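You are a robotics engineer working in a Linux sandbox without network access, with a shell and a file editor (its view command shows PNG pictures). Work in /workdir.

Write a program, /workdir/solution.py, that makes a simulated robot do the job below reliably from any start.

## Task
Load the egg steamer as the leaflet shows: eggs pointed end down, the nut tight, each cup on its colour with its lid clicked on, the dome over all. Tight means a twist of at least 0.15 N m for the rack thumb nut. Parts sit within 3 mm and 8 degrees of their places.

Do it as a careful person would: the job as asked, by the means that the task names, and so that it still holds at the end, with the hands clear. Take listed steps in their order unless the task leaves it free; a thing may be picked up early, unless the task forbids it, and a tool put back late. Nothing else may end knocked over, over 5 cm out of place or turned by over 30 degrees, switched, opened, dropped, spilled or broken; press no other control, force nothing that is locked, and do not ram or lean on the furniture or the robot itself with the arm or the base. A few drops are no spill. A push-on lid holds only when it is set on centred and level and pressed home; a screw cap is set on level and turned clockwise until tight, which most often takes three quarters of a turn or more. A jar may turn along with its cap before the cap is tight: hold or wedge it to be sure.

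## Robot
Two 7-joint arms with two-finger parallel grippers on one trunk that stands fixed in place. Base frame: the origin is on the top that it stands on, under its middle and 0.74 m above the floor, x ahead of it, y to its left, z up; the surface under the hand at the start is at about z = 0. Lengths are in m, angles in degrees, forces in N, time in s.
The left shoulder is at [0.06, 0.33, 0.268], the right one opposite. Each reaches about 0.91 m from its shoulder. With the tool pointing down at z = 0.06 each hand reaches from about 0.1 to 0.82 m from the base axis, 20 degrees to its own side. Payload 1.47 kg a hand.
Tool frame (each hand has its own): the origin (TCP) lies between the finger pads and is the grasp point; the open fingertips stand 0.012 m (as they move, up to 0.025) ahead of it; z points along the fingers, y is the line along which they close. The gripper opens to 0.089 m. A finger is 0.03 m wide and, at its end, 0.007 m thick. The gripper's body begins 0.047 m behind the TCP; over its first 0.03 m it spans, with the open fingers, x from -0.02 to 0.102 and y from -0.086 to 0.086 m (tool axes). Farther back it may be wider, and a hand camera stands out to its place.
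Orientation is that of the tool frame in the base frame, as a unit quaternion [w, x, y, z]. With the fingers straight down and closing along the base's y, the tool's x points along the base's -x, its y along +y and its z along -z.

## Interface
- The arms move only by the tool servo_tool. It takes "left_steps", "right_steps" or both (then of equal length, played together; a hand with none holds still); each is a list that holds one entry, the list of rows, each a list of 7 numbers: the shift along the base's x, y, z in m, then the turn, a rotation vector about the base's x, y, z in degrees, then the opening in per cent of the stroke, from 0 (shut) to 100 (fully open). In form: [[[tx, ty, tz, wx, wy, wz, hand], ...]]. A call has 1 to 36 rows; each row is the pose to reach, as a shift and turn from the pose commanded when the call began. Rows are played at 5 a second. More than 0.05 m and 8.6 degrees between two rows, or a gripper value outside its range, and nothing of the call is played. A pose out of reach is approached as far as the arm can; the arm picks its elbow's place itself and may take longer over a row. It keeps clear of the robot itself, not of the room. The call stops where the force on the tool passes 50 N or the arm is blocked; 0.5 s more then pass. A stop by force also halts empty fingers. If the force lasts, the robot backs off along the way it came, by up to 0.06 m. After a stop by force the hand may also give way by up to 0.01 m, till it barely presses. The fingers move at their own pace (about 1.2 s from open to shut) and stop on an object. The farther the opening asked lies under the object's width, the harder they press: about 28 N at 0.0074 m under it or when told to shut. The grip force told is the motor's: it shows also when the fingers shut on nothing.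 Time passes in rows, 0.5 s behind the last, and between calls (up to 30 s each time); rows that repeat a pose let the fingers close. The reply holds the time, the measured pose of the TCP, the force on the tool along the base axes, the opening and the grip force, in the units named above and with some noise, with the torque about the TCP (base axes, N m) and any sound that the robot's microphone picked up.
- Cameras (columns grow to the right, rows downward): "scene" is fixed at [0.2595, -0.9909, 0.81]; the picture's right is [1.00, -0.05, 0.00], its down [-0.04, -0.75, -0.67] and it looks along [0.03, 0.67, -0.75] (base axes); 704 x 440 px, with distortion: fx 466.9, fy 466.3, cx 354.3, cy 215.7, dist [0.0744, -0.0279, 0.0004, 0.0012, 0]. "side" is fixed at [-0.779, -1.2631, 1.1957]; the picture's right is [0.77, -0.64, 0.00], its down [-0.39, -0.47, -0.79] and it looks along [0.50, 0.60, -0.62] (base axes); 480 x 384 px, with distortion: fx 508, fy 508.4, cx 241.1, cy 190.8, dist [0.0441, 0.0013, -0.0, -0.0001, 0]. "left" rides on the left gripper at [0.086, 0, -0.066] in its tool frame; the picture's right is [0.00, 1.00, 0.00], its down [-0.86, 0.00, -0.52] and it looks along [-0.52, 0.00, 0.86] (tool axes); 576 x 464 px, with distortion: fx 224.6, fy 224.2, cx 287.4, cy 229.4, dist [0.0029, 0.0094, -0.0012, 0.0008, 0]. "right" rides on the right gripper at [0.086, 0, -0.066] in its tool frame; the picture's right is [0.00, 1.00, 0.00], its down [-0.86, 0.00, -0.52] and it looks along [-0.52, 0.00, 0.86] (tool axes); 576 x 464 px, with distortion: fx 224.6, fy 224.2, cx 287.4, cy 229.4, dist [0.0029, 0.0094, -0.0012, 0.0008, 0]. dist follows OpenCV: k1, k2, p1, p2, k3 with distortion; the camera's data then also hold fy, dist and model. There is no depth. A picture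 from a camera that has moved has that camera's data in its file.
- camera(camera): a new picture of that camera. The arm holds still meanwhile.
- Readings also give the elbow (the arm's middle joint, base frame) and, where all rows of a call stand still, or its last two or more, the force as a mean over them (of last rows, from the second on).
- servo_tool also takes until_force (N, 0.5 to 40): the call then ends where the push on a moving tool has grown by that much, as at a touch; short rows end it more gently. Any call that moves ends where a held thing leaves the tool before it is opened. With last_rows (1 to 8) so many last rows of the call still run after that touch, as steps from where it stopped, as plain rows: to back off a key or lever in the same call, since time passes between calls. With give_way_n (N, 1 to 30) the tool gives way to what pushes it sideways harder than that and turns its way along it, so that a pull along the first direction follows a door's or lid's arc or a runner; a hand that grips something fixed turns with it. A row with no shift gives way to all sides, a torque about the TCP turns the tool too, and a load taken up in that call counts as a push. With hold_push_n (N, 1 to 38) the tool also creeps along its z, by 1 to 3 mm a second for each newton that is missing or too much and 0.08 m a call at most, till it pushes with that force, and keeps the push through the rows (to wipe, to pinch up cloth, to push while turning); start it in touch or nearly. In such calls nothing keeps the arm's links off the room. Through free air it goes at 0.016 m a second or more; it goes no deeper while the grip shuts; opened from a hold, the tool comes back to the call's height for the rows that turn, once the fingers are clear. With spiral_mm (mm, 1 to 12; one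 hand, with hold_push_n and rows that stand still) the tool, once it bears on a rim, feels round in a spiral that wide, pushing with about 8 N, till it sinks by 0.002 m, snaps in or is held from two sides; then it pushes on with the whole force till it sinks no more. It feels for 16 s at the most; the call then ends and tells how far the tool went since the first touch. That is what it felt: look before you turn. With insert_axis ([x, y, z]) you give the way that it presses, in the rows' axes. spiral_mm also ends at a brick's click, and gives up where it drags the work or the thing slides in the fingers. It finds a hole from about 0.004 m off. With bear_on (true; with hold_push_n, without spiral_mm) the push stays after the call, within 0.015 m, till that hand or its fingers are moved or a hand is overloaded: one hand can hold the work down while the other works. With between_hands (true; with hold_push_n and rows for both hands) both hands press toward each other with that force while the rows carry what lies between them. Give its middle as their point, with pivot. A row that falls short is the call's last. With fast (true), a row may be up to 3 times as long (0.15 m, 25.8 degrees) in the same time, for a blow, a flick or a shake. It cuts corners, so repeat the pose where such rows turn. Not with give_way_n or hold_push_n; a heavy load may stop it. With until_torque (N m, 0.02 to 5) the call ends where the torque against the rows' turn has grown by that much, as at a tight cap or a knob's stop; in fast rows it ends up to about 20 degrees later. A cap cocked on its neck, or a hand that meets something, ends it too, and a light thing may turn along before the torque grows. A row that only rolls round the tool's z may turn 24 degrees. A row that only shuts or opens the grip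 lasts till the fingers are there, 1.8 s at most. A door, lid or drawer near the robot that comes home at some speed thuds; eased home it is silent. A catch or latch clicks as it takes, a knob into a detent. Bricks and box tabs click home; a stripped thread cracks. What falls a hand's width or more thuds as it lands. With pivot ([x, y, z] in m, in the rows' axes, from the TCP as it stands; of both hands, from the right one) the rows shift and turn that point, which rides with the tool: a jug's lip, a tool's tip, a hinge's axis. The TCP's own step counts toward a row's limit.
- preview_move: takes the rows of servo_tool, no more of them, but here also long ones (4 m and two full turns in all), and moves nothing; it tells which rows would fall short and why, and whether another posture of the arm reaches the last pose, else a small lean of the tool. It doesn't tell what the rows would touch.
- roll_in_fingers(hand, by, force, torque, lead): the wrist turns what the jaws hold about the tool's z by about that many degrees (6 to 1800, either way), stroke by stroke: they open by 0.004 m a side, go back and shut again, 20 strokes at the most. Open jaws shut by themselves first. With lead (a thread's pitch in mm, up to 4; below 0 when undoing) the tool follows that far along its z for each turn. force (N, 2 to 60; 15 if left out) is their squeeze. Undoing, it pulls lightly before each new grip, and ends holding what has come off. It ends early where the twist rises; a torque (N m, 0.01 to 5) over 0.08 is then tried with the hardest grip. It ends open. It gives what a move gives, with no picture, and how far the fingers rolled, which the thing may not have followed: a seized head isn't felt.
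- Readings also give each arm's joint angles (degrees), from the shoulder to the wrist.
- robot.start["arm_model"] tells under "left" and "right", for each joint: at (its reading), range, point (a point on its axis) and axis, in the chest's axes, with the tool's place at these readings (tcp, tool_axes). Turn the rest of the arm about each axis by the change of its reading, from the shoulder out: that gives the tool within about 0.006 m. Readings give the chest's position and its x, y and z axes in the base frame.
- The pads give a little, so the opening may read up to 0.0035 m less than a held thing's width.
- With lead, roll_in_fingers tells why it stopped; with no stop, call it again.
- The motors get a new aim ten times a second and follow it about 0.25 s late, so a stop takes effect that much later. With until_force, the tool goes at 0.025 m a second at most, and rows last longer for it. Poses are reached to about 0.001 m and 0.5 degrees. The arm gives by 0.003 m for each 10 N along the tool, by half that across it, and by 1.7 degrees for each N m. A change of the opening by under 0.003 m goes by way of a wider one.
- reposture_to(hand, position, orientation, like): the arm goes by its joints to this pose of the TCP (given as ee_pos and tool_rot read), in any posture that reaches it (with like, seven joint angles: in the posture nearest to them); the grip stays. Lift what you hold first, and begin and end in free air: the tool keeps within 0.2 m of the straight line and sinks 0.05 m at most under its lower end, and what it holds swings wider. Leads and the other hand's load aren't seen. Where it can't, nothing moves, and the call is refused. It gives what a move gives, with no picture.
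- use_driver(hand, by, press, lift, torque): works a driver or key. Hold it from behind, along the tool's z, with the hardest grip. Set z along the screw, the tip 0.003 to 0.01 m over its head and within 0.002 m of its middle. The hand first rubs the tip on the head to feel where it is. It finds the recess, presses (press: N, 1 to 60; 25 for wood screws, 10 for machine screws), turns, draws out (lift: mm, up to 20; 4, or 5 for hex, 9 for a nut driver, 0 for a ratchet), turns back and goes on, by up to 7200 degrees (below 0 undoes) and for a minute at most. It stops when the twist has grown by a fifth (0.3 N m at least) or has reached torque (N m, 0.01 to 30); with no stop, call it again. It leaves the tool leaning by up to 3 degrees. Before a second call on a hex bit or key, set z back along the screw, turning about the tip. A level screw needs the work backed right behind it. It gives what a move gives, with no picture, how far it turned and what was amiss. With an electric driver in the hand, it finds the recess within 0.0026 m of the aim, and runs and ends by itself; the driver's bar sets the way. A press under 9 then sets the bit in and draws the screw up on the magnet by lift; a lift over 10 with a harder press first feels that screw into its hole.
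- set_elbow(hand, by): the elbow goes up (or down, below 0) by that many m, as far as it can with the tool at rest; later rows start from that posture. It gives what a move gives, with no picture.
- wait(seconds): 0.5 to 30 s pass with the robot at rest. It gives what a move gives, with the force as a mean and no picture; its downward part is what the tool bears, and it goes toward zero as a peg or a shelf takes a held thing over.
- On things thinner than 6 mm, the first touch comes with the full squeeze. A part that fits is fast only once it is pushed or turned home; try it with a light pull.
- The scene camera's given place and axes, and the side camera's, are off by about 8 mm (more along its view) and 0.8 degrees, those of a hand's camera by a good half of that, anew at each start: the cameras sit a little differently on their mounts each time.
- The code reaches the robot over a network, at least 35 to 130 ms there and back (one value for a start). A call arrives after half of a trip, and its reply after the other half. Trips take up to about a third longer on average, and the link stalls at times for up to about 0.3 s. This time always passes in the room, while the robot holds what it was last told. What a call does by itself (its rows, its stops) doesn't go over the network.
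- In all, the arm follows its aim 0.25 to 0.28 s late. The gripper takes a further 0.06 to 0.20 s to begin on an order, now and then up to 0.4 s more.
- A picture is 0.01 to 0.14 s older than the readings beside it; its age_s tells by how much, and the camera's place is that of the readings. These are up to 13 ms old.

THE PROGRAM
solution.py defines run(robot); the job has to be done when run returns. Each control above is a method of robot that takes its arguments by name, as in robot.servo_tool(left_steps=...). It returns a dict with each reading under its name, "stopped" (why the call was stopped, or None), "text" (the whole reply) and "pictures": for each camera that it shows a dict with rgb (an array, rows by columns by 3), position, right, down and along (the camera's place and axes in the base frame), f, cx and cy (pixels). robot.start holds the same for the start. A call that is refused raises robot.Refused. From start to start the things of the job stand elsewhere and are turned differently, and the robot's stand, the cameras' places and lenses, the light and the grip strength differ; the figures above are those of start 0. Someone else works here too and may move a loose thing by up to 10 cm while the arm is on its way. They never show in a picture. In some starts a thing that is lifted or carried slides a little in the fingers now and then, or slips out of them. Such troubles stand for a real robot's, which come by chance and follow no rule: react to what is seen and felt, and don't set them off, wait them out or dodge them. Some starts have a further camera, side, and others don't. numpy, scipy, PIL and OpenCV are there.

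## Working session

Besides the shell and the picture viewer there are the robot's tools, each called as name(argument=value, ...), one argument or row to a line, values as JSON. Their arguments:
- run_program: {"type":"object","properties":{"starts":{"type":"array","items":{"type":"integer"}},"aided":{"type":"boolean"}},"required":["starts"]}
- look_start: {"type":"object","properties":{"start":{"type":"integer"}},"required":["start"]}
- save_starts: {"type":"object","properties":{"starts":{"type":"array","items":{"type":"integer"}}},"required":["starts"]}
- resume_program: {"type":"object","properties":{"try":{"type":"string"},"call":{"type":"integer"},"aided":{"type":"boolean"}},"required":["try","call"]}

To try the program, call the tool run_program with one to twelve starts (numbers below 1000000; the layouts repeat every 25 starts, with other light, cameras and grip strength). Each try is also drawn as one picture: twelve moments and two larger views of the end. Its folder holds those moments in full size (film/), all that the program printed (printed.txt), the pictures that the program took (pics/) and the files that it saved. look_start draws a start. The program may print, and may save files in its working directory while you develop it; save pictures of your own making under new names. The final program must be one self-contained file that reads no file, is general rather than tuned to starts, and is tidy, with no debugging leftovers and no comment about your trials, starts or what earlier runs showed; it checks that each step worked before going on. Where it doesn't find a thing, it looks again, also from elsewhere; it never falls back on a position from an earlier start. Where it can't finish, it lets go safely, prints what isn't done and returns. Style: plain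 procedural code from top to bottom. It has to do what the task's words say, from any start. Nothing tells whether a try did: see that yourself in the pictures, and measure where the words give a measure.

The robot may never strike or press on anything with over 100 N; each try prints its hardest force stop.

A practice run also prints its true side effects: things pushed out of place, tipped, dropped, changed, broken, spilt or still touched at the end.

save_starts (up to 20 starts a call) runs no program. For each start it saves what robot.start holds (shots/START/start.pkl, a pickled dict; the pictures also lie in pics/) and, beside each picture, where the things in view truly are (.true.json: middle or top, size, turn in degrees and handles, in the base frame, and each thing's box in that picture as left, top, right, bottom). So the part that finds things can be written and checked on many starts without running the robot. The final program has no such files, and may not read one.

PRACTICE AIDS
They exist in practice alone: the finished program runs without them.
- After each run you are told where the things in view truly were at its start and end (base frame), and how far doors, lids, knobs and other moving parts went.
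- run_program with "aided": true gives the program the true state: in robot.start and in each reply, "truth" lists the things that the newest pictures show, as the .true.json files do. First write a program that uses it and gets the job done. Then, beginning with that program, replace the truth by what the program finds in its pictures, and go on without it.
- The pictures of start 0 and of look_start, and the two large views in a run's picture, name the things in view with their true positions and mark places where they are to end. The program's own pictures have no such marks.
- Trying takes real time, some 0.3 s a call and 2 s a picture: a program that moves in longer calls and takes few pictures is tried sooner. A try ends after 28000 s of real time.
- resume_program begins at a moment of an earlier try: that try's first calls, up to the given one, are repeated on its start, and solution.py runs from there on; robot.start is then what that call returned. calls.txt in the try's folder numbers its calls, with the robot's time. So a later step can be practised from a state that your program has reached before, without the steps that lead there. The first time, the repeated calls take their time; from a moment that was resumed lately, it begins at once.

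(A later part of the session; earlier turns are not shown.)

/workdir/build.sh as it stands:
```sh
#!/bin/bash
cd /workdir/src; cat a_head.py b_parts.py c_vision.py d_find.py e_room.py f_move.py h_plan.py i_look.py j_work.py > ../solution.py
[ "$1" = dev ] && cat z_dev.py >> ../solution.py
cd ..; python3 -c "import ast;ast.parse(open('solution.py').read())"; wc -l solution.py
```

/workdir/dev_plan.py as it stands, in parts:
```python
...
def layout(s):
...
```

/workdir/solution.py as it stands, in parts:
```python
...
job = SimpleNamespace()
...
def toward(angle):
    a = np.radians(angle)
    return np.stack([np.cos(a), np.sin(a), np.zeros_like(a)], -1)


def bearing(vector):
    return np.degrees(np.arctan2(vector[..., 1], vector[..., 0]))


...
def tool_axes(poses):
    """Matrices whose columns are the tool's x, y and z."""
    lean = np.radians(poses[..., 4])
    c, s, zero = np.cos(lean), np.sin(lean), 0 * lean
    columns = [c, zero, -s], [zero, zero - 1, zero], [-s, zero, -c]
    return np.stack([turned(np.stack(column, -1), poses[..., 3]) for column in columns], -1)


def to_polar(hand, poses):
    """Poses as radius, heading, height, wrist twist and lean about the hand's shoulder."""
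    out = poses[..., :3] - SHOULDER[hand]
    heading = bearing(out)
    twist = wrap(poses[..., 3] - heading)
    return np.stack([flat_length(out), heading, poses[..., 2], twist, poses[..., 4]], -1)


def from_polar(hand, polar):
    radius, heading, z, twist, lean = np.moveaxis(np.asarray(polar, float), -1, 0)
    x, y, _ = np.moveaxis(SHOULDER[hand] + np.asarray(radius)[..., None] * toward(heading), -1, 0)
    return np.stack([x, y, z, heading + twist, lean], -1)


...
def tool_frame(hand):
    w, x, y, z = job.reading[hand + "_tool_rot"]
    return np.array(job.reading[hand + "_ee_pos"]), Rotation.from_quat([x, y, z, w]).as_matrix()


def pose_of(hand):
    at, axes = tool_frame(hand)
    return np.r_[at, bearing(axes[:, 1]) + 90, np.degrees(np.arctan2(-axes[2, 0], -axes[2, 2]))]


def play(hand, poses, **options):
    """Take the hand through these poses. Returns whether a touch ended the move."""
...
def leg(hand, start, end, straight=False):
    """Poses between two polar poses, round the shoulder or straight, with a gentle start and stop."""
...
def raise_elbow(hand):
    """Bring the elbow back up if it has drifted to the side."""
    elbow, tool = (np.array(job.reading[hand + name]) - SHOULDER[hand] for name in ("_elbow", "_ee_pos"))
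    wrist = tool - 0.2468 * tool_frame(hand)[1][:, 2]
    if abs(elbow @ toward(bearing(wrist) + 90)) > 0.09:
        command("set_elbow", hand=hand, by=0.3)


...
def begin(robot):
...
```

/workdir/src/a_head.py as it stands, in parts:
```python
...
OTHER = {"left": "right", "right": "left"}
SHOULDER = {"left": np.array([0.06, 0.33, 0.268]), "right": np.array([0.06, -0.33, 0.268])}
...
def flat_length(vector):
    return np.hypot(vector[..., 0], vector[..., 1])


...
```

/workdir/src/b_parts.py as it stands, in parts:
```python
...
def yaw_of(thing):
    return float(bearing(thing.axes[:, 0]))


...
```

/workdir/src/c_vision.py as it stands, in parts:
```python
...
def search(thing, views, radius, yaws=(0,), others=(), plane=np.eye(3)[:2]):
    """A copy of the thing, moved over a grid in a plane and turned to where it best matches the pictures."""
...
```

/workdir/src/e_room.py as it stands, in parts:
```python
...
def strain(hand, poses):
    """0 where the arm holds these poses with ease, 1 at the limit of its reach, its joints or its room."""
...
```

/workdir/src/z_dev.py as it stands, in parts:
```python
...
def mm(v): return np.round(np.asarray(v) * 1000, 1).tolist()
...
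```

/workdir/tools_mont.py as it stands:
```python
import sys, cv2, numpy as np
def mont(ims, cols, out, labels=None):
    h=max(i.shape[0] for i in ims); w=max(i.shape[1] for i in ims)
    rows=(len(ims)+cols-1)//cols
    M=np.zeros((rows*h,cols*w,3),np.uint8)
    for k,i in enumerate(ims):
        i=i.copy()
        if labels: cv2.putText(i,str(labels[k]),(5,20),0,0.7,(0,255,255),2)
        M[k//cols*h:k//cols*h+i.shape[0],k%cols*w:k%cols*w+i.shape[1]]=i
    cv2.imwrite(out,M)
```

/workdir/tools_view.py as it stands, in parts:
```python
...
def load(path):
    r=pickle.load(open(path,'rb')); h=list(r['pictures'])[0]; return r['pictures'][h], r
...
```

```bash
cd /workdir && cat src/z_dev.py ed.py dv.py mkheld.py ctx.sh dev_plan.py; ls runs; ls shots; du -sh runs; df -h /workdir | tail -1
```

```text
# ---- dev logging
import pickle, time, traceback, copy
def log(*a):
    with open('log.txt', 'a') as f: print(f"{job.reading['clock']:.0f}", *a, file=f)
def mm(v): return np.round(np.asarray(v) * 1000, 1).tolist()
NAMES={'egg steamer base':'base','egg rack':'egg rack','tier post':'post','cup rack':'cup rack','rack thumb nut':'nut','steamer dome':'dome','brown egg':'egg'}
def kind_of(n): return NAMES.get(n) or ('lid' if 'lid' in n else 'cup' if 'cup' in n else None)
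def terr(t):
    C = [(np.r_[x['centre'][:2], x['foot_top_z'][0] - (0.0033 if t.kind == 'egg' else 0)], x) for x in job.truth or [] if kind_of(x['name']) == t.kind]
    if not C: return ''
    at, x = min(C, key=lambda c: np.linalg.norm(c[0] - t.at))
    return f"terr{mm(t.at - at)} tilt{x['tilt']}" + (f" yaw{wrap(yaw_of(t) - x['yaw'], SHAPES[t.kind].period or 180):.1f}" if SHAPES[t.kind].period or t.kind == 'base' else '')
job.n = 0; job.truth = None; job.calls = 0
def look(hand):
    import inspect
    r = job.robot.camera(camera=hand); picture = r["pictures"][hand]; job.truth = r.get('truth'); job.calls += 1
    if hand not in job.balance:
        job.balance[hand] = 120 / np.median(picture["rgb"][:260].reshape(-1, 3), axis=0)
    who = inspect.stack()[1].function
    state = copy.deepcopy({k: v for k, v in vars(job).items() if k not in ('robot', 'reading')})
    state['reading'] = {k: v for k, v in job.reading.items() if k not in ('pictures', 'truth')}
    pic = dict(picture); pic['rgb'] = cv2.imencode('.png', picture['rgb'], [cv2.IMWRITE_PNG_COMPRESSION, 1])[1]
    pickle.dump((hand, pic, state), open(f'v{job.n:03d}_{who}.pkl', 'wb')); log('look', job.n, who, hand, 'call', job.calls); job.n += 1
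    return make_view(hand, picture, job.reading[hand + "_opening"])
def spy(name, fn):
    orig = globals()[name]
    def wrapped(*a, **k):
        try: r = orig(*a, **k)
        except Exception as e:
            if not getattr(e, 'told', 0): log('!!', name, type(e).__name__, e); e.told = 1
            raise
        fn(r, *a, **k); return r
    globals()[name] = wrapped
def _cmd(r, name, **k):
    job.calls += 1
    R = job.reading; h = k.get('hand') or ('left' if 'left_steps' in k else 'right')
    extra = [l[:130] for l in R['text'].split('\n') if ('reach' in l or not l.startswith(('left', 'right', 'chest', 'clock', 'head'))) and 'as much as was asked' not in l and not l.startswith('stops so far')]
    if name == 'set_elbow': log('   elbow', h, job.was, R[h + '_elbow'], R[h + '_joint angles']); return
    job.was = R[h + '_elbow'], R[h + '_joint angles']
    if extra or r or name != 'servo_tool': log('  ', name, h, R[h + '_ee_pos'], R[h + '_ft_force'], 'TOUCH' if 'as much as' in r else '', extra)
spy('command', _cmd)
spy('best_plan', lambda p, kind, *a: log('PLAN', kind, p.hand, 'lean', p.lean, 'w', p.width, 'take', p.take, 'leave', p.leave, f'cost {p.cost:.1f}', mm(p.thing.at), 'call', job.calls))
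spy('sighting', lambda r, t, v: log('   sight', t.kind, f'm{r[1]:.2f} s{r[2]:.2f}', 'd', mm(r[0].at - t.at), terr(r[0])) if (r[2] > .7 and r[1] < .35) or flat_length(t.at - v.tcp) < .045 else None)
spy('fit_held', lambda r, t, v, o: log('   held', t.kind, f'm{r[1]:.2f}', 'd', mm(r[0].at - t.at), f'tilt{np.degrees(np.arccos(min(1,r[0].axes[2,2]))):.1f}', terr(r[0])))
spy('calibrate', lambda r, h, l, v: log('calib', h, r, mm(job.mount[h])))
spy('restock', lambda r, *a: log('restock', r, [t.kind for t in job.things if t.lost]))
spy('read_panel', lambda r: log('panel', yaw_of(job.base), terr(job.base)))
spy('insert', lambda r, h, k, g: log('   insert', k, r, mm(pose_of(h)[:3] - g[:3]), job.heard))
spy('set_fingers', lambda r, h, o: log('   fingers', o, job.reading[h + '_opening'], job.reading[h + '_gripper_force']))
spy('check_seated', lambda r, t, s: log('   seated', t.kind, mm(t.at - seated(t.kind, s).at), terr(t)))
for _n in ('travel', 'play', 'pick_up', 'set_down', 'tighten_nut', 'click_lid', 'find_lost', 'measure_cameras', 'put_back', 'let_go'): spy(_n, lambda *a, **k: None)
_fit = fit
def fit(things, views, *a, **k):
    import sys
    r = _fit(things, views, *a, **k)
    if sys._getframe(1).f_code.co_name == 'track_steamer': log('   track', len(things), f'm{r[1]:.2f} s{r[2]:.2f}', mm(r[0][0].at - things[0].at), f'y{wrap(yaw_of(r[0][0]) - yaw_of(things[0])):.1f}', terr(r[0][0]))
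    if sys._getframe(1).f_code.co_name in ('tighten_nut','check_seated'): log('   fit', things[0].kind, f'm{r[1]:.2f} s{r[2]:.2f}', mm(r[0][0].at), terr(r[0][0]))
    return r
_run = run
def run(robot):
    try: _run(robot)
    except Exception: log(traceback.format_exc()); print(traceback.format_exc()[-600:])
    log('end')
def sub(f,a,b):
    f='/workdir/src/'+f+'.py'; s=open(f).read(); assert s.count(a)==1,(f,s.count(a),a); open(f,'w').write(s.replace(a,b))
def redef(f,name,new):
    import re
    f='/workdir/src/'+f+'.py'; s=open(f).read(); i=s.index(f'def {name}(')
    m=re.search(r'\n\n\n|\Z',s[i:]); open(f,'w').write(s[:i]+new.strip('\n')+s[i+m.start():])
import pickle, glob, os, time
for f in 'a_head b_parts c_vision d_find e_room f_move h_plan i_look j_work'.split(): exec(open(f'/workdir/src/{f}.py').read())
from tools_mont import mont
np.set_printoptions(precision=4,suppress=True,linewidth=170)
NAMES={'egg steamer base':'base','egg rack':'egg rack','tier post':'post','cup rack':'cup rack','rack thumb nut':'nut','steamer dome':'dome','brown egg':'egg'}
def kind_of(n): return NAMES.get(n) or ('lid' if 'lid' in n else 'cup' if 'cup' in n else None)
def mm(v): return np.round(np.asarray(v) * 1000, 1).tolist()
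def truth_of(t):
    C = [(np.r_[x['centre'][:2], x['foot_top_z'][0] - (0.0033 if t.kind == 'egg' else 0)], x) for x in job.truth or [] if kind_of(x['name']) == t.kind]
    return min(C, key=lambda c: np.linalg.norm(c[0] - t.at)) if C else (None,None)
def L(d,n,state=True):
    f=n if isinstance(n,str) else glob.glob(f'/workdir/runs/{d}/v{n:03d}_*.pkl')[0]
    hand,pic,st=pickle.load(open(f,'rb')); pic['rgb']=cv2.imdecode(pic['rgb'],1)
    if state: vars(job).update(st)
    v=make_view(hand,pic,st['reading'][hand+'_opening']); v.name=os.path.basename(f)[:-4]; return v
def bgr(v): return np.ascontiguousarray(v.lens['rgb'][...,::-1])
def draw(v,things,zoom=3,others=(),reach=1.5,gamma=.8,box=None,pad=8):
    Ls=[outline(v,t,[o for o in list(things)+list(others) if o is not t]) for t in things]
    uv=np.concatenate([pixels(v,t.at+b@t.axes.T) for t in things for b,_ in SHAPES[t.kind].edges])
    lo=np.clip(uv.min(0)-pad,0,[560,450]).astype(int); hi=np.clip(uv.max(0)+pad,lo+8,[576,464]).astype(int)
    if box: zoom=min(box/(hi-lo))
    im=(255*(v.lens['rgb'][lo[1]:hi[1],lo[0]:hi[0],::-1]/255.)**gamma).astype(np.uint8)
    im=cv2.resize(im,None,fx=zoom,fy=zoom,interpolation=cv2.INTER_CUBIC)
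    for l in Ls:
        g,f=edge_gaps(v,l,reach)
        for q,ok in zip(pixels(v,l.points),f&(np.abs(g)<.8)): cv2.circle(im,tuple(np.round(((q-lo+.5)*zoom-.5)*16).astype(int)),16,(255,255,0) if ok else (255,0,255),-1,cv2.LINE_AA,4)
    return im
from dv import *
import sys
def pairs(pattern):
    for d in sorted(glob.glob('/workdir/runs/'+pattern)):
        F=sorted(glob.glob(d+'/v*.pkl'))
        for a,b in zip(F,F[1:]):
            if 'pick_up' in a and 'set_down' in b: yield os.path.basename(d),a,b
def centre_in_tool(f,kind):
    hand,pic,st=pickle.load(open(f,'rb')); vars(job).update(st); at,ax=tool_frame(hand)
    C=[x for x in st['truth'] if kind_of(x['name'])==kind]
    if not C: return None
    x=min(C,key=lambda x:np.linalg.norm(np.array(x['centre'])-at))
    if np.linalg.norm(np.array(x['centre'])-at)>.1: return None
    return (np.array(x['centre'])-at)@ax,x['tilt'],pose_of(hand)[4]
#!/bin/bash
# ctx.sh run pattern before after max
grep -v '  elbow' runs/$1/log.txt | grep -m ${5:-1} -B${3:-6} -A${4:-2} -- "$2" | cut -c1-${W:-210}
from dv import *
import json,sys
def layout(s):
    T=[]
    for f in glob.glob(f'/workdir/shots/{s}/pics/*.true.json'):
        J=json.load(open(f)); J=J if isinstance(J,list) else J['things']
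        for t in J:
            k=kind_of(t['name'])
            if k and not any(o.kind==k and flat_length(o.at-np.array(t['centre']))<.01 for o in T):
                th=new_thing(k,[*t['centre'][:2],0],t['yaw']); th.colour=t['name'].split()[0] if k=='cup' else None; T.append(th)
    if os.path.exists(f'/workdir/tmp/known{s}.pkl'):
        T=[t for t in T if t.kind!='lid']+[t for t in pickle.load(open(f'/workdir/tmp/known{s}.pkl','rb')) if t.kind=='lid']
    for t in T:
        t.lost=False; t.seat=None; t.colour=getattr(t,'colour',None)
    return T
def underside(thing):
    return thing.at + np.concatenate([dots(SHAPES[thing.kind].radius * k / 3, 0, 8 * k) for k in (1, 2, 3)])
PARK={"left": [0.42, 15, 0.33, 0, 0], "right": [0.48, -75, 0.3, 0, 0]}
def simulate(T,routes=True,verbose=True):
    job.things=T; job.failed=[]; job.hand='left'; job.unknown_height=0
    base=[t for t in T if t.kind=='base'][0]; base.seat=SimpleNamespace()
    job.tray=np.array([[*t.at[:2],.036,0,.021] for t in T if t.kind=='egg'])
    job.far_edge=float(max(t.at[0]+SHAPES[t.kind].radius for t in T if t.kind in('base','egg rack','cup rack')))+.035
    at={h:np.array(PARK[h],float) for h in HANDS}; out=''; worst=0; rows=0
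    def go(h,goal,pts,sol):
        nonlocal out,rows
        if not routes: return
        legs=route(h,at[h],to_polar(h,goal),pts,sol)
        P=np.concatenate([from_polar(h,at[h])[None],goal[None],*legs]); g,_=clearance(pts,P,sol); st=strain(h,P).max(); rows+=len(P)+3*len(legs)
        if g.min()<min(.008,g[0]-.002,g[1]-.002) or st>1 : out+=f'!route(g{g.min()*1e3:.0f},s{st:.2f})'
        at[h]=to_polar(h,goal)
    for kind in ['egg rack']+['egg']*6+['post','cup rack','nut']+['cup']*4+['lid']*4+['dome']:
        things=[t for t in T if t.kind==kind and not t.seat]
        if not things: continue
        try: p=best_plan(kind,things,free_seats(kind))
        except Trouble as e:
            out+=f' {kind}:FAIL'; s=free_seats(kind); t=things[0]; s=[x for x in s if x.colour==t.colour][0]; q=seated(kind,s); t.at,t.axes,t.seat=q.at,q.axes,s; continue
        h=p.hand; out+=f' {kind[0]+kind[-1]}:{h[0].upper()}{p.lean}/{p.cost:.1f}'
        if h!=job.hand: go(job.hand,from_polar(job.hand,PARK[job.hand]),hand_points(.05),obstacles())
        job.hand=h; t=p.thing; q=seated(kind,p.seat)
        a=grip_poses(t,p.width,p.take,p.lean); b=grip_poses(q,p.width,p.leave,p.lean)
        go(h,drawn_back(a),hand_points(p.width+SPARE),obstacles())
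        load=(underside(t)-a[:3])@tool_axes(a); at[h]=to_polar(h,a+.025*UP)
        go(h,held_over(b,q),np.r_[hand_points(p.width),load],obstacles(t))
        t.at,t.axes,t.seat=q.at,q.axes,p.seat
    return out+f' rows {rows}'
003_start0
004_start2
005_start0
006_start0
007_start0
008_start0
009_start0
010_start0
011_start0
012_start0
012_start25
013_start1
013_start10
013_start11
013_start15
013_start2
013_start3
013_start4
013_start5
013_start6
013_start7
013_start8
013_start9
014_start0
014_start3
014_start8
015_start0
015_start10
015_start3
015_start6
016_start3
017_start3
018_start1
018_start11
018_start12
018_start13
018_start2
018_start3
018_start4
018_start5
018_start6
018_start7
018_start8
018_start9
0
1
10
11
12
13
14
15
16
17
18
19
2
20
21
22
23
24
3
4
5
6
7
8
9
1.9G	runs
/dev/vda        252G  3.7G   78G   5% /
```

View /workdir/start0/pics/000_scene.png

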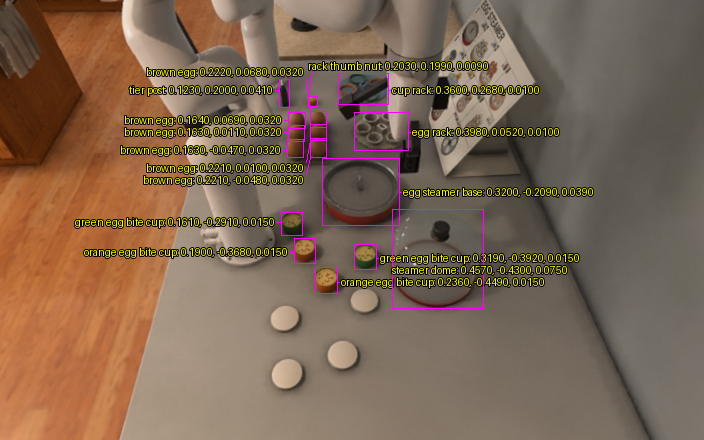

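```bash
cd /workdir && python3 - <<'E'
from dev_plan import *
for s in range(25):
    T=layout(s); b=[t for t in T if t.kind=='base'][0]
    E=[]
    for f in glob.glob(f'/workdir/shots/{s}/pics/*.true.json'):
        J=json.load(open(f)); J=J if isinstance(J,list) else J['things']
        E+=[(t['centre'][2],t.get('tilt')) for t in J if 'brown' in t['name']]
    print(s,mm(b.at[:2]),round(yaw_of(b)),'dR %.3f dL %.3f'%(flat_length(b.at-SHOULDER['right']),flat_length(b.at-SHOULDER['left'])),len(T),set(E), 'min dR %.3f'%min(flat_length(t.at-SHOULDER['right']) for t in T), 'min dL %.3f'%min(flat_length(t.at-SHOULDER['left']) for t in T), 'ymax %.2f ymin %.2f'%(max(t.at[1] for t in T),min(t.at[1] for t in T)))
E
ls tmp | head -80; grep -h -i "reach\|would meet" runs/018*/log.txt | cut -c1-260 | head -20
```

```text
0 [320.0, -209.0] -80 dR 0.287 dL 0.598 16 {(0.032, 0)} min dR 0.108 min dL 0.144 ymax 0.27 ymin -0.45
1 [266.0, -212.0] -65 dR 0.237 dL 0.580 16 {(0.032, 0)} min dR 0.156 min dL 0.141 ymax 0.26 ymin -0.47
2 [251.0, -248.0] -68 dR 0.208 dL 0.609 20 {(0.032, 0)} min dR 0.092 min dL 0.207 ymax 0.20 ymin -0.68
3 [228.0, -247.0] -90 dR 0.187 dL 0.601 20 {(0.032, 0)} min dR 0.097 min dL 0.124 ymax 0.21 ymin -0.71
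4 [284.0, -257.0] -95 dR 0.236 dL 0.628 20 {(0.032, 0)} min dR 0.178 min dL 0.192 ymax 0.17 ymin -0.69
5 [264.0, -260.0] -67 dR 0.216 dL 0.624 20 {(0.032, 0)} min dR 0.154 min dL 0.138 ymax 0.23 ymin -0.72
6 [323.0, -268.0] -91 dR 0.270 dL 0.653 20 {(0.032, 0)} min dR 0.105 min dL 0.164 ymax 0.20 ymin -0.70
7 [257.0, -263.0] -104 dR 0.208 dL 0.625 20 {(0.032, 0)} min dR 0.110 min dL 0.197 ymax 0.21 ymin -0.71
8 [236.0, -256.0] -104 dR 0.191 dL 0.612 20 {(0.032, 0)} min dR 0.094 min dL 0.128 ymax 0.22 ymin -0.71
9 [236.0, -263.0] -108 dR 0.188 dL 0.619 20 {(0.032, 0)} min dR 0.116 min dL 0.152 ymax 0.21 ymin -0.66
10 [361.0, -162.0] -81 dR 0.345 dL 0.577 20 {(0.032, 0)} min dR 0.139 min dL 0.169 ymax 0.33 ymin -0.60
11 [361.0, -170.0] -71 dR 0.341 dL 0.584 20 {(0.032, 0)} min dR 0.141 min dL 0.124 ymax 0.32 ymin -0.60
12 [301.0, -259.0] -101 dR 0.251 dL 0.636 16 {(0.032, 0)} min dR 0.104 min dL 0.208 ymax 0.23 ymin -0.50
13 [311.0, -285.0] -84 dR 0.255 dL 0.664 16 {(0.032, 0)} min dR 0.115 min dL 0.182 ymax 0.20 ymin -0.52
14 [367.0, -270.0] -94 dR 0.313 dL 0.674 16 {(0.032, 0)} min dR 0.129 min dL 0.161 ymax 0.22 ymin -0.50
15 [349.0, -169.0] -75 dR 0.331 dL 0.577 20 {(0.032, 0)} min dR 0.108 min dL 0.131 ymax 0.33 ymin -0.60
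16 [364.0, -164.0] -95 dR 0.346 dL 0.580 16 {(0.032, 0)} min dR 0.130 min dL 0.127 ymax 0.31 ymin -0.42
17 [313.0, -264.0] -100 dR 0.261 dL 0.646 16 {(0.032, 0)} min dR 0.165 min dL 0.196 ymax 0.22 ymin -0.51
18 [275.0, -280.0] -89 dR 0.221 dL 0.647 16 {(0.032, 0)} min dR 0.106 min dL 0.184 ymax 0.26 ymin -0.50
19 [264.0, -213.0] -107 dR 0.235 dL 0.580 16 {(0.032, 0)} min dR 0.158 min dL 0.116 ymax 0.26 ymin -0.45
20 [341.0, -252.0] -87 dR 0.292 dL 0.646 16 {(0.032, 0)} min dR 0.140 min dL 0.159 ymax 0.24 ymin -0.53
21 [369.0, -163.0] -74 dR 0.351 dL 0.582 16 {(0.032, 0)} min dR 0.165 min dL 0.158 ymax 0.32 ymin -0.42
22 [278.0, -258.0] -87 dR 0.230 dL 0.627 16 {(0.032, 0)} min dR 0.118 min dL 0.179 ymax 0.24 ymin -0.52
23 [353.0, -267.0] -80 dR 0.300 dL 0.665 16 {(0.032, 0)} min dR 0.132 min dL 0.222 ymax 0.23 ymin -0.51
24 [280.0, -133.0] -89 dR 0.295 dL 0.513 16 {(0.032, 0)} min dR 0.102 min dL 0.131 ymax 0.37 ymin -0.38
X.pkl
known10.pkl
known11.pkl
known15.pkl
known2.pkl
known3.pkl
known4.pkl
known5.pkl
known6.pkl
known7.pkl
known8.pkl
known9.pkl
m.png
m0.png
m1.png
m2.png
mounts.pkl
near.pkl
w0.pkl
1558    servo_tool left [0.2374, -0.2128, 0.2697] [0.2, 0.3, -0.7]  ['left hand out of reach, approached as far as the arm can: row 3 (row 3: the arm would meet the other arm; short by 0.002 m and 5.0']
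1014    servo_tool left [0.2555, -0.1928, 0.2523] [0.3, 0.8, 0.0]  ['left hand out of reach, approached as far as the arm can: row 7 (row 7: the arm would meet the other arm; short by 0.017 m and 4.0']
464    servo_tool left [0.2102, -0.2026, 0.1668] [0.6, -0.2, -0.9]  ['left hand out of reach, approached as far as the arm can: row 11 (row 11: the arm would meet the other arm; short by 0.023 m and 4']
507    servo_tool left [0.1936, -0.144, 0.1955] [0.8, 0.1, 0.8]  ['left hand out of reach, approached as far as the arm can: row 12 (row 12: the arm would meet the other arm; short by 0.009 m and 4']
552    servo_tool left [0.2125, -0.207, 0.1669] [0.7, 0.6, -0.9]  ['left hand out of reach, approached as far as the arm can: row 11 (row 11: the arm would meet the other arm; short by 0.008 m and 2']
597    servo_tool left [0.1923, -0.1478, 0.1961] [0.5, 0.9, -1.0]  ['left hand out of reach, approached as far as the arm can: row 11 (row 11: the arm would meet the other arm; short by 0.007 m and 2']
633    servo_tool left [0.2011, -0.1687, 0.172] [0.0, 0.2, -0.7]  ['left hand out of reach, approached as far as the arm can: row 12 (row 12: the arm would meet the other arm; short by 0.019 m and 7']
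1416    servo_tool left [0.247, -0.2065, 0.2484] [-0.4, -0.6, 0.5]  ['left hand out of reach, approached as far as the arm can: row 10 (row 10: the arm would meet the other arm; short by 0.007 m and 1']
559    servo_tool right [0.1583, 0.1796, 0.1131] [-0.1, -0.4, 0.0]  ['right hand out of reach, approached as far as the arm can: row 3 (row 3: the arm would meet the other arm; short by 0.012 m and 0.']
560    servo_tool right [0.1581, 0.1793, 0.1168] [0.4, -0.3, -0.3]  ['right hand out of reach, approached as far as the arm can: row 3 (row 3: the arm would meet the other arm; short by 0.006 m and 0.']
562    servo_tool right [0.1606, 0.1844, 0.1131] [-0.2, 0.2, -0.3]  ['right hand out of reach, approached as far as the arm can: row 5 (row 5: the arm would meet the other arm; short by 0.002 m and 4.']
563    servo_tool right [0.1606, 0.1843, 0.1131] [0.3, 0.4, 0.0]  ['right hand out of reach, approached as far as the arm can: row 1 (row 1: the arm would meet the other arm; short by 0.004 m and 0.']
565    servo_tool right [0.1606, 0.1843, 0.1131] [0.1, 1.1, 0.1]  ['right hand out of reach, approached as far as the arm can: row 1 (row 1: the arm would meet the other arm; short by 0.007 m and 0.']
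566    servo_tool right [0.1606, 0.1843, 0.1131] [0.3, 0.6, -0.5]  ['right hand out of reach, approached as far as the arm can: row 1 (row 1: the arm would meet the other arm; short by 0.004 m and 0.']
573    servo_tool right [0.1519, 0.1236, 0.1935] [0.6, -0.2, -0.4]  ['right hand out of reach, approached as far as the arm can: row 21 (row 21: the arm would meet the other arm; short by 0.0 m and 4.']
1067    servo_tool right [0.178, -0.3532, 0.0778] [0.3, 0.3, 0.3]  ["right hand out of reach, approached as far as the arm can: row 9 (row 9: the arm would meet the robot's body; short by 0.004 m and"]
1079    servo_tool right [0.1719, -0.3475, 0.0713] [-0.3, 0.0, -0.4]  ["right hand out of reach, approached as far as the arm can: row 12 (row 12: the arm would meet the robot's body; short by 0.004 m a"]
1080    servo_tool right [0.1713, -0.3463, 0.0676] [-0.1, 1.0, 0.5]  ["right hand out of reach, approached as far as the arm can: row 2 (row 2: the arm would meet the robot's body; short by 0.005 m and"]
1093    servo_tool right [0.1776, -0.3531, 0.077] [-0.5, -0.8, -0.1]  ["right hand out of reach, approached as far as the arm can: row 10 (row 10: the arm would meet the robot's body; short by 0.006 m a"]
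1094    servo_tool right [0.1778, -0.3531, 0.0787] [-0.1, 0.3, 0.2]  ["right hand out of reach, approached as far as the arm can: row 2 (row 2: the arm would meet the robot's body; short by 0.006 m and"]
```

View /workdir/start0/pics/000_side.png

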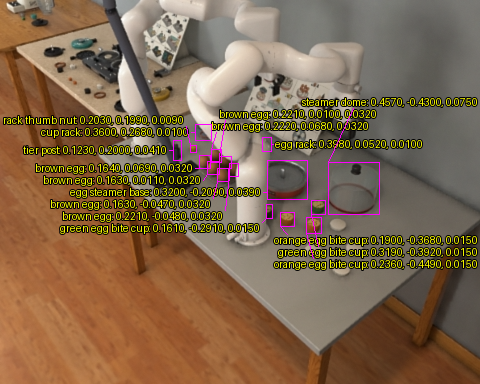

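```bash
cd /workdir && ./build.sh && cat >> solution.py <<'E'

import pickle,time
def prev(hand,poses):
    at, axes = tool_frame(hand)
    turns = Rotation.from_matrix(tool_axes(poses) @ axes.T).as_rotvec(degrees=True)
    rows = np.column_stack([poses[:, :3] - at, turns, np.full(len(poses), 60)])
    try: r=job.robot.preview_move(**{hand+'_steps':[rows.tolist()]})
    except job.robot.Refused as e: return 'REFUSED '+str(e)
    if not hasattr(job,'shown'): job.shown=1; print({k:v for k,v in r.items() if k not in('pictures','truth')})
    return r['text']
def goto(hand,polar):
    s=to_polar(hand,pose_of(hand)); P=leg(hand,s,np.array(polar,float))
    if len(P): play(hand,P)
    raise_elbow(hand)
    print(hand,polar,job.reading[hand+'_elbow'],job.reading[hand+'_joint angles'])
def run(robot):
    begin(robot); R=[]
    goto('right',[.35,-75,.32,0,0]); goto('right',[.6,-75,.32,0,0])
    goto('left',[.45,-65,.3,0,0])
    ds=np.arange(.26,.075,-.01)
    t=time.time()
    for z in (.085,.17):
      for b in (10,35,60,85):
        for tw in (-90,-45,0,45,90):
            for lean in (-15,0,15):
                xy=SHOULDER['right']+toward(b)*ds[:,None]
                P=np.column_stack([xy[:,:2],np.full(len(ds),z),bearing(xy-SHOULDER['left'])+tw,np.full(len(ds),lean)])
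                R.append(('cross',z,b,tw,lean,P,prev('left',P)))
    print(time.time()-t)
    goto('left',[.35,25,.32,0,0]); goto('left',[.55,40,.35,0,0])
    goto('right',[.3,0,.25,0,0])
    for z in (.03,.085,.17):
      for b in (-45,25):
        for tw in (-130,-90,-45,0,45,90,130):
            for lean in (-20,-10,0,10,20):
                P=from_polar('right',np.array([[d,b,z,tw,lean] for d in ds]))
                R.append(('own',z,b,tw,lean,P,prev('right',P)))
    goto('right',[.45,60,.3,0,0])
    for z in (.03,.12):
      for b in (-10,-35,-60,-85):
        for tw in (-90,0,90):
            for lean in (-15,0,15):
                xy=SHOULDER['left']+toward(b)*ds[:,None]
                P=np.column_stack([xy[:,:2],np.full(len(ds),z),bearing(xy-SHOULDER['right'])+tw,np.full(len(ds),lean)])
                R.append(('crossR',z,b,tw,lean,P,prev('right',P)))
    pickle.dump(R,open('prev.pkl','wb'))
E
```

```text
1344 solution.py
```

run_program(
  starts=[3],
  aided=true,
)

```text
start 3: the program ran to its end; ended at 64 s after 409 calls; force stops 0; side effects: none; picture: runs/019_start3/film.png
truly, at the start (base frame, m): egg steamer base middle [0.228, -0.247, 0.039], turned -90.0 degrees; egg rack middle [0.345, -0.026, 0.01], turned -84.0 degrees; brown egg middle [0.133, 0.063, 0.032], turned -94.0 degrees; brown egg middle [0.129, 0.005, 0.032], turned -94.0 degrees; brown egg middle [0.125, -0.052, 0.032], turned -94.0 degrees; brown egg middle [0.191, 0.059, 0.032], turned -94.0 degrees; brown egg middle [0.187, 0.001, 0.032], turned -94.0 degrees; brown egg middle [0.183, -0.057, 0.032], turned -94.0 degrees; tier post middle [0.066, 0.096, 0.041], turned -76.0 degrees; cup rack middle [0.342, 0.214, 0.01], turned -81.0 degrees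; green egg bite cup middle [0.17, -0.424, 0.015], turned -102.0 degrees; orange egg bite cup middle [0.063, -0.427, 0.015], turned -120.0 degrees; green egg bite cup middle [0.25, -0.405, 0.015], turned -100.0 degrees; orange egg bite cup middle [0.162, -0.517, 0.015], turned -113.0 degrees; steamer dome middle [0.391, -0.478, 0.075], turned -79.0 degrees; rack thumb nut middle [0.044, 0.207, 0.009], turned -90.0 degrees
truly, at the end (base frame, m): egg steamer base middle [0.228, -0.247, 0.039], turned -90.0 degrees; egg rack middle [0.345, -0.026, 0.01], turned -84.0 degrees; brown egg middle [0.133, 0.063, 0.032], turned -94.0 degrees; brown egg middle [0.129, 0.005, 0.032], turned -94.0 degrees; brown egg middle [0.125, -0.052, 0.032], turned -94.0 degrees; brown egg middle [0.191, 0.059, 0.032], turned -94.0 degrees; brown egg middle [0.187, 0.001, 0.032], turned -94.0 degrees; brown egg middle [0.183, -0.057, 0.032], turned -94.0 degrees; tier post middle [0.066, 0.096, 0.041], turned -76.0 degrees; cup rack middle [0.342, 0.214, 0.01], turned -81.0 degrees; green egg bite cup middle [0.17, -0.424, 0.015], turned -102.0 degrees; orange egg bite cup middle [0.063, -0.427, 0.015], turned -120.0 degrees; green egg bite cup middle [0.25, -0.405, 0.015], turned -100.0 degrees; orange egg bite cup middle [0.162, -0.517, 0.015], turned -113.0 degrees; steamer dome middle [0.391, -0.478, 0.075], turned -79.0 degrees; rack thumb nut middle [0.044, 0.207, 0.009], turned -90.0 degrees
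right [0.35, -75, 0.32, 0, 0] [0.0095, -0.2615, 0.5541] [-59.1, -26.1, -12.7, 126.1, -5.7, 79.3, 5.7]
right [0.6, -75, 0.32, 0, 0] [0.1275, -0.4985, 0.5017] [-63.1, 28.1, -18.3, 65.3, 8.4, 88.1, -4.8]
left [0.45, -65, 0.3, 0, 0] [0.0635, 0.3056, 0.566] [48.6, -5.9, 15.5, 111.2, 1.7, 74.6, -1.6]
{'stopped': None, 'text': 'left hand would fall short: row 14, 15, 16, 17, 18, 19 (row 14: the arm would meet the other arm; short by 0.014 m and 1.0 degrees; no clear posture reaches the last pose from here)', 'left hand would fall short': 'row 14, 15, 16, 17, 18, 19 (row 14: the arm would meet the other arm; short by 0.014 m and 1.0 degrees; no clear posture reaches the last pose from here)'}
116.48719072341919
left [0.35, 25, 0.32, 0, 0] [-0.0361, 0.3599, 0.5455] [6.8, -28.4, -24.9, 125.7, -11.6, 80.4, 11.6]
left [0.55, 40, 0.35, 0, 0] [0.1895, 0.3831, 0.5293] [-8.1, 19.4, -41.0, 76.7, 12.3, 88.7, -7.7]
right [0.3, 0, 0.25, 0, 0] [-0.0608, -0.2783, 0.5349] [-17.1, -35.8, 14.3, 143.9, 8.7, 71.2, -8.4]
right [0.45, 60, 0.3, 0, 0] [0.0489, -0.2917, 0.5644] [8.5, -7.9, 48.5, 110.8, 6.0, 74.9, -4.9]
```

```bash
cd /workdir && python3 - <<'E'
from dv import *
import re,collections
R=pickle.load(open('runs/019_start3/prev.pkl','rb'))
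T=collections.OrderedDict()
for kind,z,b,tw,lean,P,txt in R:
    m=re.search(r'fall short: row ([\d, ]+) \(row \d+: ([^;]*);',txt)
    hand='left' if kind=='cross' else 'right'
    st=strain(hand,P); lim=np.argmax(st>1) if (st>1).any() else 19
    if m:
        rows=[int(x) for x in m.group(1).split(',')]; k=rows[0]
        why={'the arm would meet the other arm':'o',"the arm would meet the robot's body":'b'}.get(m.group(2),m.group(2)[:14])
        s=f"{26-(k-2)}{why}"
    else: s='ok' if 'REFUSED' not in txt else 'R'
    T.setdefault((kind,z,b,lean),[]).append(f"{s}/{26-(lim-1)}")
for k,v in T.items(): print(k,' '.join(x.ljust(7) for x in v))
print(set(re.sub(r'[\d.]+','#',re.sub(r'row [\d, ]+','',r[-1])) for r in R))
E
```

```text
('cross', 0.085, 10, -15) 14o/16  14o/16  19o/16  23o/16  25o/16 
('cross', 0.085, 10, 0) 19o/16  19o/16  19o/16  19o/16  19o/16 
('cross', 0.085, 10, 15) 25o/16  24o/27  27the arm is str/27 16o/27  14o/16 
('cross', 0.085, 35, -15) 14o/16  14o/16  14o/27  20o/16  22o/16 
('cross', 0.085, 35, 0) 18o/16  18o/16  19o/16  19o/16  18o/16 
('cross', 0.085, 35, 15) 22o/16  23o/16  20o/16  15o/16  14o/16 
('cross', 0.085, 60, -15) 14o/16  15o/16  12o/27  14b/16  17o/16 
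('cross', 0.085, 60, 0) 15o/16  17b/16  15o/16  15o/16  17o/16 
('cross', 0.085, 60, 15) 15o/16  20o/16  20o/16  18o/16  14o/16 
('cross', 0.085, 85, -15) 15b/16  13o/16  15o/27  12b/16  16b/16 
('cross', 0.085, 85, 0) 15b/16  14b/16  18o/16  13b/16  15b/16 
('cross', 0.085, 85, 15) 16b/16  14o/16  19b/16  16o/16  15o/16 
('cross', 0.17, 10, -15) 22o/16  17o/16  21o/16  22o/16  23o/16 
('cross', 0.17, 10, 0) 23o/16  20o/16  20o/16  20o/16  20o/16 
('cross', 0.17, 10, 15) 23o/16  27the arm is str/27 27the arm is str/27 27the arm is str/27 17o/16 
('cross', 0.17, 35, -15) 21o/16  22o/16  18o/16  22o/16  22o/16 
('cross', 0.17, 35, 0) 24o/16  23o/16  21o/16  21o/16  20o/16 
('cross', 0.17, 35, 15) 24o/16  22o/16  22o/16  19o/16  18o/16 
('cross', 0.17, 60, -15) 18o/16  19o/16  20o/16  15o/16  20o/16 
('cross', 0.17, 60, 0) 19o/16  22o/16  21o/16  17o/16  19o/16 
('cross', 0.17, 60, 15) 20o/16  21o/16  21o/16  20o/16  18o/16 
('cross', 0.17, 85, -15) 16o/16  14o/16  17o/16  16o/16  15o/16 
('cross', 0.17, 85, 0) 16o/16  15o/16  19o/16  18o/16  16o/16 
('cross', 0.17, 85, 15) 15o/16  16o/16  19o/16  17o/16  16o/16 
('own', 0.03, -45, -20) 13joint 4, 7 at /15 17b/19  23b/27  22b/27  22joint 4 at its/27 16joint 4 at its/19 12b/15 
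('own', 0.03, -45, -10) 16joint 4, 7 at /19 17joint 4 at its/21 21b/27  22joint 4 at its/27 21b/27  18b/21  15joint 4 at its/19
('own', 0.03, -45, 0) 19b/27  18joint 4 at its/27 18joint 4 at its/27 18joint 4 at its/27 18joint 4 at its/27 18joint 4 at its/27 18joint 4 at its/27
('own', 0.03, -45, 10) 21b/27  18b/21  15b/19  14b/18  16b/19  17joint 4 at its/21 22b/27 
('own', 0.03, -45, 20) 22joint 4 at its/27 16joint 4 at its/19 12b/15  10b/13  13b/15  17b/19  23b/27 
('own', 0.03, 25, -20) 13joint 4, 7 at /15 17b/19  23b/27  21b/27  22joint 4 at its/27 17b/19  14joint 4 at its/15
('own', 0.03, 25, -10) 16joint 4, 7 at /19 18b/21  21b/27  22joint 4 at its/27 21b/27  17joint 4 at its/21 15joint 4 at its/19
('own', 0.03, 25, 0) 19b/27  19b/27  18joint 4 at its/27 18joint 4 at its/27 18joint 4 at its/27 18joint 4 at its/27 18joint 4 at its/27
('own', 0.03, 25, 10) 21b/27  18b/21  15b/19  14b/18  15b/19  17joint 4 at its/21 22b/27 
('own', 0.03, 25, 20) 22joint 4 at its/27 17b/19  14b/15  10b/13  12b/15  17b/19  22joint 4 at its/27
('own', 0.085, -45, -20) 14b/13  16b/18  21joint 2, 4 at /26 26joint 4 at its/27 22joint 2, 4 at /26 16b/18  13b/13 
('own', 0.085, -45, -10) 14joint 4, 7 at /17 16b/20  19joint 2, 4 at /24 21joint 4 at its/25 19joint 2, 4 at /24 16b/20  13b/17 
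('own', 0.085, -45, 0) 16joint 4, 7 at /21 16b/21  15joint 2, 4 at /21 15joint 2, 4 at /21 15joint 2, 4 at /21 16b/21  15joint 2, 4 at /21
('own', 0.085, -45, 10) 19joint 2, 4 at /23 16b/20  12joint 4 at its/17 11b/16  13b/17  16b/20  18joint 2, 4 at /23
('own', 0.085, -45, 20) 21joint 2, 4 at /25 17b/18  12b/13  10b/11  13b/13  16b/18  20joint 2, 4 at /25
('own', 0.085, 25, -20) 13b/13  15b/18  22joint 4 at its/26 26joint 4 at its/27 22joint 2, 4 at /26 17b/18  14b/13 
('own', 0.085, 25, -10) 14joint 4, 7 at /17 16b/20  19joint 2, 4 at /24 21joint 4 at its/25 19joint 2, 4 at /24 16b/20  14b/17 
('own', 0.085, 25, 0) 16joint 4, 7 at /21 16b/21  15joint 2, 4 at /21 15joint 2, 4 at /21 15joint 2, 4 at /21 16b/21  15joint 2, 4 at /21
('own', 0.085, 25, 10) 19joint 2, 4 at /23 16b/20  13b/17  11b/16  13b/17  16b/20  18joint 2, 4 at /23
('own', 0.085, 25, 20) 22joint 4 at its/25 17b/18  13b/13  10b/11  13b/13  15b/18  20joint 2, 4 at /25
('own', 0.17, -45, -20) 13b/8   15b/8   15b/19  18joint 2, 4 at /25 15b/19  15b/8   12b/8  
('own', 0.17, -45, -10) 13b/8   15b/8   13b/8   15b/17  13b/8   15b/8   12b/8  
('own', 0.17, -45, 0) 13b/8   16b/8   12b/8   13b/8   13b/8   16b/8   13b/8  
('own', 0.17, -45, 10) 14b/8   15b/8   12b/8   11b/8   12b/8   15b/8   14b/8  
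('own', 0.17, -45, 20) 15b/17  14b/8   12b/8   10b/8   12b/8   15b/8   15b/17 
('own', 0.17, 25, -20) 12b/8   16b/8   15b/19  19joint 2, 4 at /25 16b/19  15b/8   13b/8  
('own', 0.17, 25, -10) 12b/8   16b/8   14b/8   15b/17  15b/8   15b/8   14b/8  
('own', 0.17, 25, 0) 12b/8   16b/8   12b/8   13b/8   13b/8   15b/8   13b/8  
('own', 0.17, 25, 10) 14b/8   16b/8   13b/8   12b/8   12b/8   15b/8   14b/8  
('own', 0.17, 25, 20) 15b/17  15b/8   12b/8   10b/8   11b/8   14b/8   15b/17 
('crossR', 0.03, -10, -15) 18o/16  17b/16  16b/16 
('crossR', 0.03, -10, 0) 13o/16  17b/16  18b/16 
('crossR', 0.03, -10, 15) 11b/16  27the arm is str/27 21b/16 
('crossR', 0.03, -35, -15) 21o/16  13o/27  14b/16 
('crossR', 0.03, -35, 0) 14o/16  15b/16  16b/16 
('crossR', 0.03, -35, 15) 11b/16  16b/16  21o/16 
('crossR', 0.03, -60, -15) 21o/16  13b/27  13b/16 
('crossR', 0.03, -60, 0) 18o/16  17o/16  18o/16 
('crossR', 0.03, -60, 15) 13b/16  19o/16  22o/16 
('crossR', 0.03, -85, -15) 16o/16  15b/27  15o/16 
('crossR', 0.03, -85, 0) 18o/16  18o/16  18o/16 
('crossR', 0.03, -85, 15) 15o/16  24o/16  16o/16 
('crossR', 0.12, -10, -15) 23o/16  17o/16  15o/16 
('crossR', 0.12, -10, 0) 17o/16  16o/16  18o/16 
('crossR', 0.12, -10, 15) 11o/16  27the arm is str/27 22o/16 
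('crossR', 0.12, -35, -15) 24o/16  15o/16  16o/16 
('crossR', 0.12, -35, 0) 18o/16  17o/16  18o/16 
('crossR', 0.12, -35, 15) 11o/16  17o/16  24o/16 
('crossR', 0.12, -60, -15) 21o/16  15o/27  18o/16 
('crossR', 0.12, -60, 0) 18o/16  18o/16  18o/16 
('crossR', 0.12, -60, 15) 15o/16  22o/16  22o/16 
('crossR', 0.12, -85, -15) 19o/16  21o/27  18o/16 
('crossR', 0.12, -85, 0) 19o/16  20o/16  19o/16 
('crossR', 0.12, -85, 15) 18o/16  23o/16  18o/16 
{'left hand would fall short: (: the arm would meet the other arm; short by # m and # degrees; no clear posture reaches the last pose from here)', "left hand would fall short: (: the arm would meet the robot's body; short by # m and # degrees; no clear posture reaches the last pose from here)", 'left hand would fall short: (: the arm is stretched; short by # m and # degrees; no clear posture reaches the last pose from here)', 'right hand would fall short: (: the arm would meet the other arm; short by # m and # degrees; no clear posture reaches the last pose from here)', "right hand would fall short: (: the arm would meet the robot's body; short by # m and # degrees; no clear posture reaches the last pose from here; it does with the tool turned by [-#, #, #] degrees about the base axes)", 'right hand would fall short: (: joint # at its end (# is at the shoulder); short by # m and # degrees; no clear posture reaches the last pose from here)', 'right hand would fall short: (: the arm would meet the other arm; short by # m and # degrees; no clear posture reaches the last pose from here; it does with the tool turned by [#, #, -#] degrees about the base axes)', "right hand would fall short: (: the arm would meet the robot's body; short by # m and # degrees; no clear posture reaches the last pose from here; it does with the tool turned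 by [#, #, #] degrees about the base axes)", 'right hand would fall short: (: joint #, # at its end (# is at the shoulder); short by # m and # degrees; no clear posture reaches the last pose from here)', "right hand would fall short: (: the arm would meet the robot's body; short by # m and # degrees; no clear posture reaches the last pose from here)", 'right hand would fall short: (: the arm is stretched; short by # m and # degrees; no clear posture reaches the last pose from here)'}
```

```bash
cd /workdir && python3 - <<'E'
from dv import *
import re,collections
R=pickle.load(open('runs/019_start3/prev.pkl','rb'))
rows=[]
for kind,z,b,tw,lean,P,txt in R:
    m=re.search(r'fall short: row ([\d, ]+) \(row \d+: ([^;]*);',txt)
    if not m or kind=='own' or 'stretched' in m.group(2): continue
    k=int(m.group(1).split(',')[0]); p=P[max(k-2,0)]
    hand='left' if kind=='cross' else 'right'; S=SHOULDER[OTHER[hand]]
    ax=tool_axes(p); w=p[:3]-.2468*ax[:,2]; w2=p[:3]-.33*ax[:,2]
    side=min(flat_length(p[:3]+ax@np.array(q)-S) for q in [(0,.035,-.07),(0,-.035,-.07),(.04,0,-.07)])
    rows.append((kind,z,b,lean,tw,m.group(2)[-4:],round(float(flat_length(w-S)),3),round(float(bearing(w-S))),round(float(side),3),round(w[0],2)))
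for key in sorted(set((r[0],r[1]) for r in rows)):
    print(key)
    A=sorted([r for r in rows if r[:2]==key],key=lambda r:r[7])
    print('  '.join(f"{r[7]}°:{r[6]*1000:.0f}/{r[8]*1000:.0f}{r[5][-1]}" for r in A))
E
for d in runs/018*; do grep -B12 "would meet the robot" $d/log.txt | grep PLAN | head -2; done
```

```text
('cross', 0.085)
-5°:211/201m  -1°:212/155m  6°:188/195m  6°:188/227m  10°:190/150m  10°:190/164m  10°:190/155m  10°:190/170m  10°:190/189m  11°:204/119m  11°:204/161m  16°:190/161m  16°:184/128m  22°:181/196m  24°:189/127m  25°:177/183m  28°:200/122m  28°:200/148m  29°:193/154m  35°:180/143m  35°:180/145m  35°:190/157m  35°:190/159m  35°:180/171m  40°:186/144m  41°:160/166m  41°:160/195m  42°:201/121m  44°:186/128m  44°:158/162m  44°:186/128m  53°:181/161m  54°:176/119m  58°:214/130m  60°:150/124m  60°:170/130y  60°:150/121m  60°:150/115m  60°:170/145m  62°:136/143m  62°:130/122m  63°:170/119y  63°:170/119m  72°:176/104m  72°:184/115m  81°:139/132m  81°:127/134y  83°:161/110y  84°:122/112m  85°:150/115y  85°:140/112y  85°:180/140m  85°:130/105y  85°:150/115y  87°:214/130m  102°:168/108y  108°:165/124y  108°:165/124y  109°:99/102m
('cross', 0.17)
6°:167/174m  6°:167/208m  10°:230/191m  10°:200/174m  10°:200/165m  10°:200/181m  10°:200/198m  11°:234/189m  12°:283/200m  18°:211/181m  20°:225/169m  23°:217/158m  23°:172/186m  24°:167/172m  27°:210/173m  30°:241/189m  31°:272/191m  35°:240/201m  35°:230/196m  35°:210/177m  35°:210/180m  35°:200/192m  40°:179/186m  41°:278/202m  41°:160/195m  42°:206/165m  45°:168/172m  48°:226/168m  48°:226/169m  51°:197/181m  52°:211/156m  59°:254/170m  60°:190/165m  60°:220/180m  60°:210/182m  60°:170/135m  60°:190/165m  61°:146/153m  64°:179/129m  64°:140/132m  64°:179/129m  70°:251/185m  73°:194/125m  77°:165/162m  77°:165/162m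  81°:127/134m  82°:170/120m  85°:160/125m  85°:150/121m  85°:190/150m  85°:180/154m  85°:160/125m  87°:234/150m  99°:206/148m  105°:117/121m  109°:156/114m  109°:156/114m
('crossR', 0.03)
-108°:165/124m  -108°:165/124m  -87°:214/130y  -85°:180/145m  -85°:180/140m  -85°:180/145m  -82°:177/184m  -76°:173/172m  -75°:182/182m  -72°:185/114y  -63°:170/119m  -63°:170/119m  -60°:180/155m  -60°:170/141m  -60°:180/155m  -55°:167/110m  -44°:148/152m  -43°:176/118y  -43°:176/118y  -42°:150/184m  -42°:150/157m  -35°:140/130m  -35°:150/119y  -35°:160/124y  -31°:176/134y  -28°:200/122y  -25°:170/117y  -11°:224/140y  -11°:148/121y  -10°:130/134m  -10°:174/133y  -10°:170/135y  -10°:180/140y  -7°:117/162m  -6°:147/154y
('crossR', 0.12)
-105°:184/144m  -104°:193/154m  -87°:273/190m  -85°:190/155m  -85°:200/160m  -85°:190/155m  -82°:167/174m  -76°:173/172m  -75°:182/182m  -71°:204/134m  -66°:198/149m  -66°:198/149m  -60°:180/155m  -60°:180/152m  -60°:180/155m  -54°:185/128m  -48°:226/168m  -46°:179/183m  -45°:196/138m  -40°:179/216m  -40°:179/186m  -35°:180/171m  -35°:170/138m  -35°:180/143m  -31°:176/134m  -29°:221/141m  -25°:170/117m  -13°:159/131m  -11°:214/130m  -10°:170/171m  -10°:174/133m  -10°:160/125m  -10°:180/140m  -6°:167/208m  -6°:157/164m
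1058 PLAN cup right lean 35 w 0.0455 take 318 leave 96 cost 1.1 [164.9, -341.0, 0.0] call 409
1069 PLAN cup right lean 25 w 0.0455 take 330 leave 96 cost 1.4 [165.0, -341.9, 0.0] call 414
```

```bash
cd /workdir && python3 - <<'E'
from dv import *
F=[f for s in range(25) for f in glob.glob(f'shots/{s}/pics/*side.png')]
print(len(F))
mont([cv2.resize(cv2.imread(f),(360,288)) for f in F[:12]],4,'tmp/m.png')
E
```

```text
25
```

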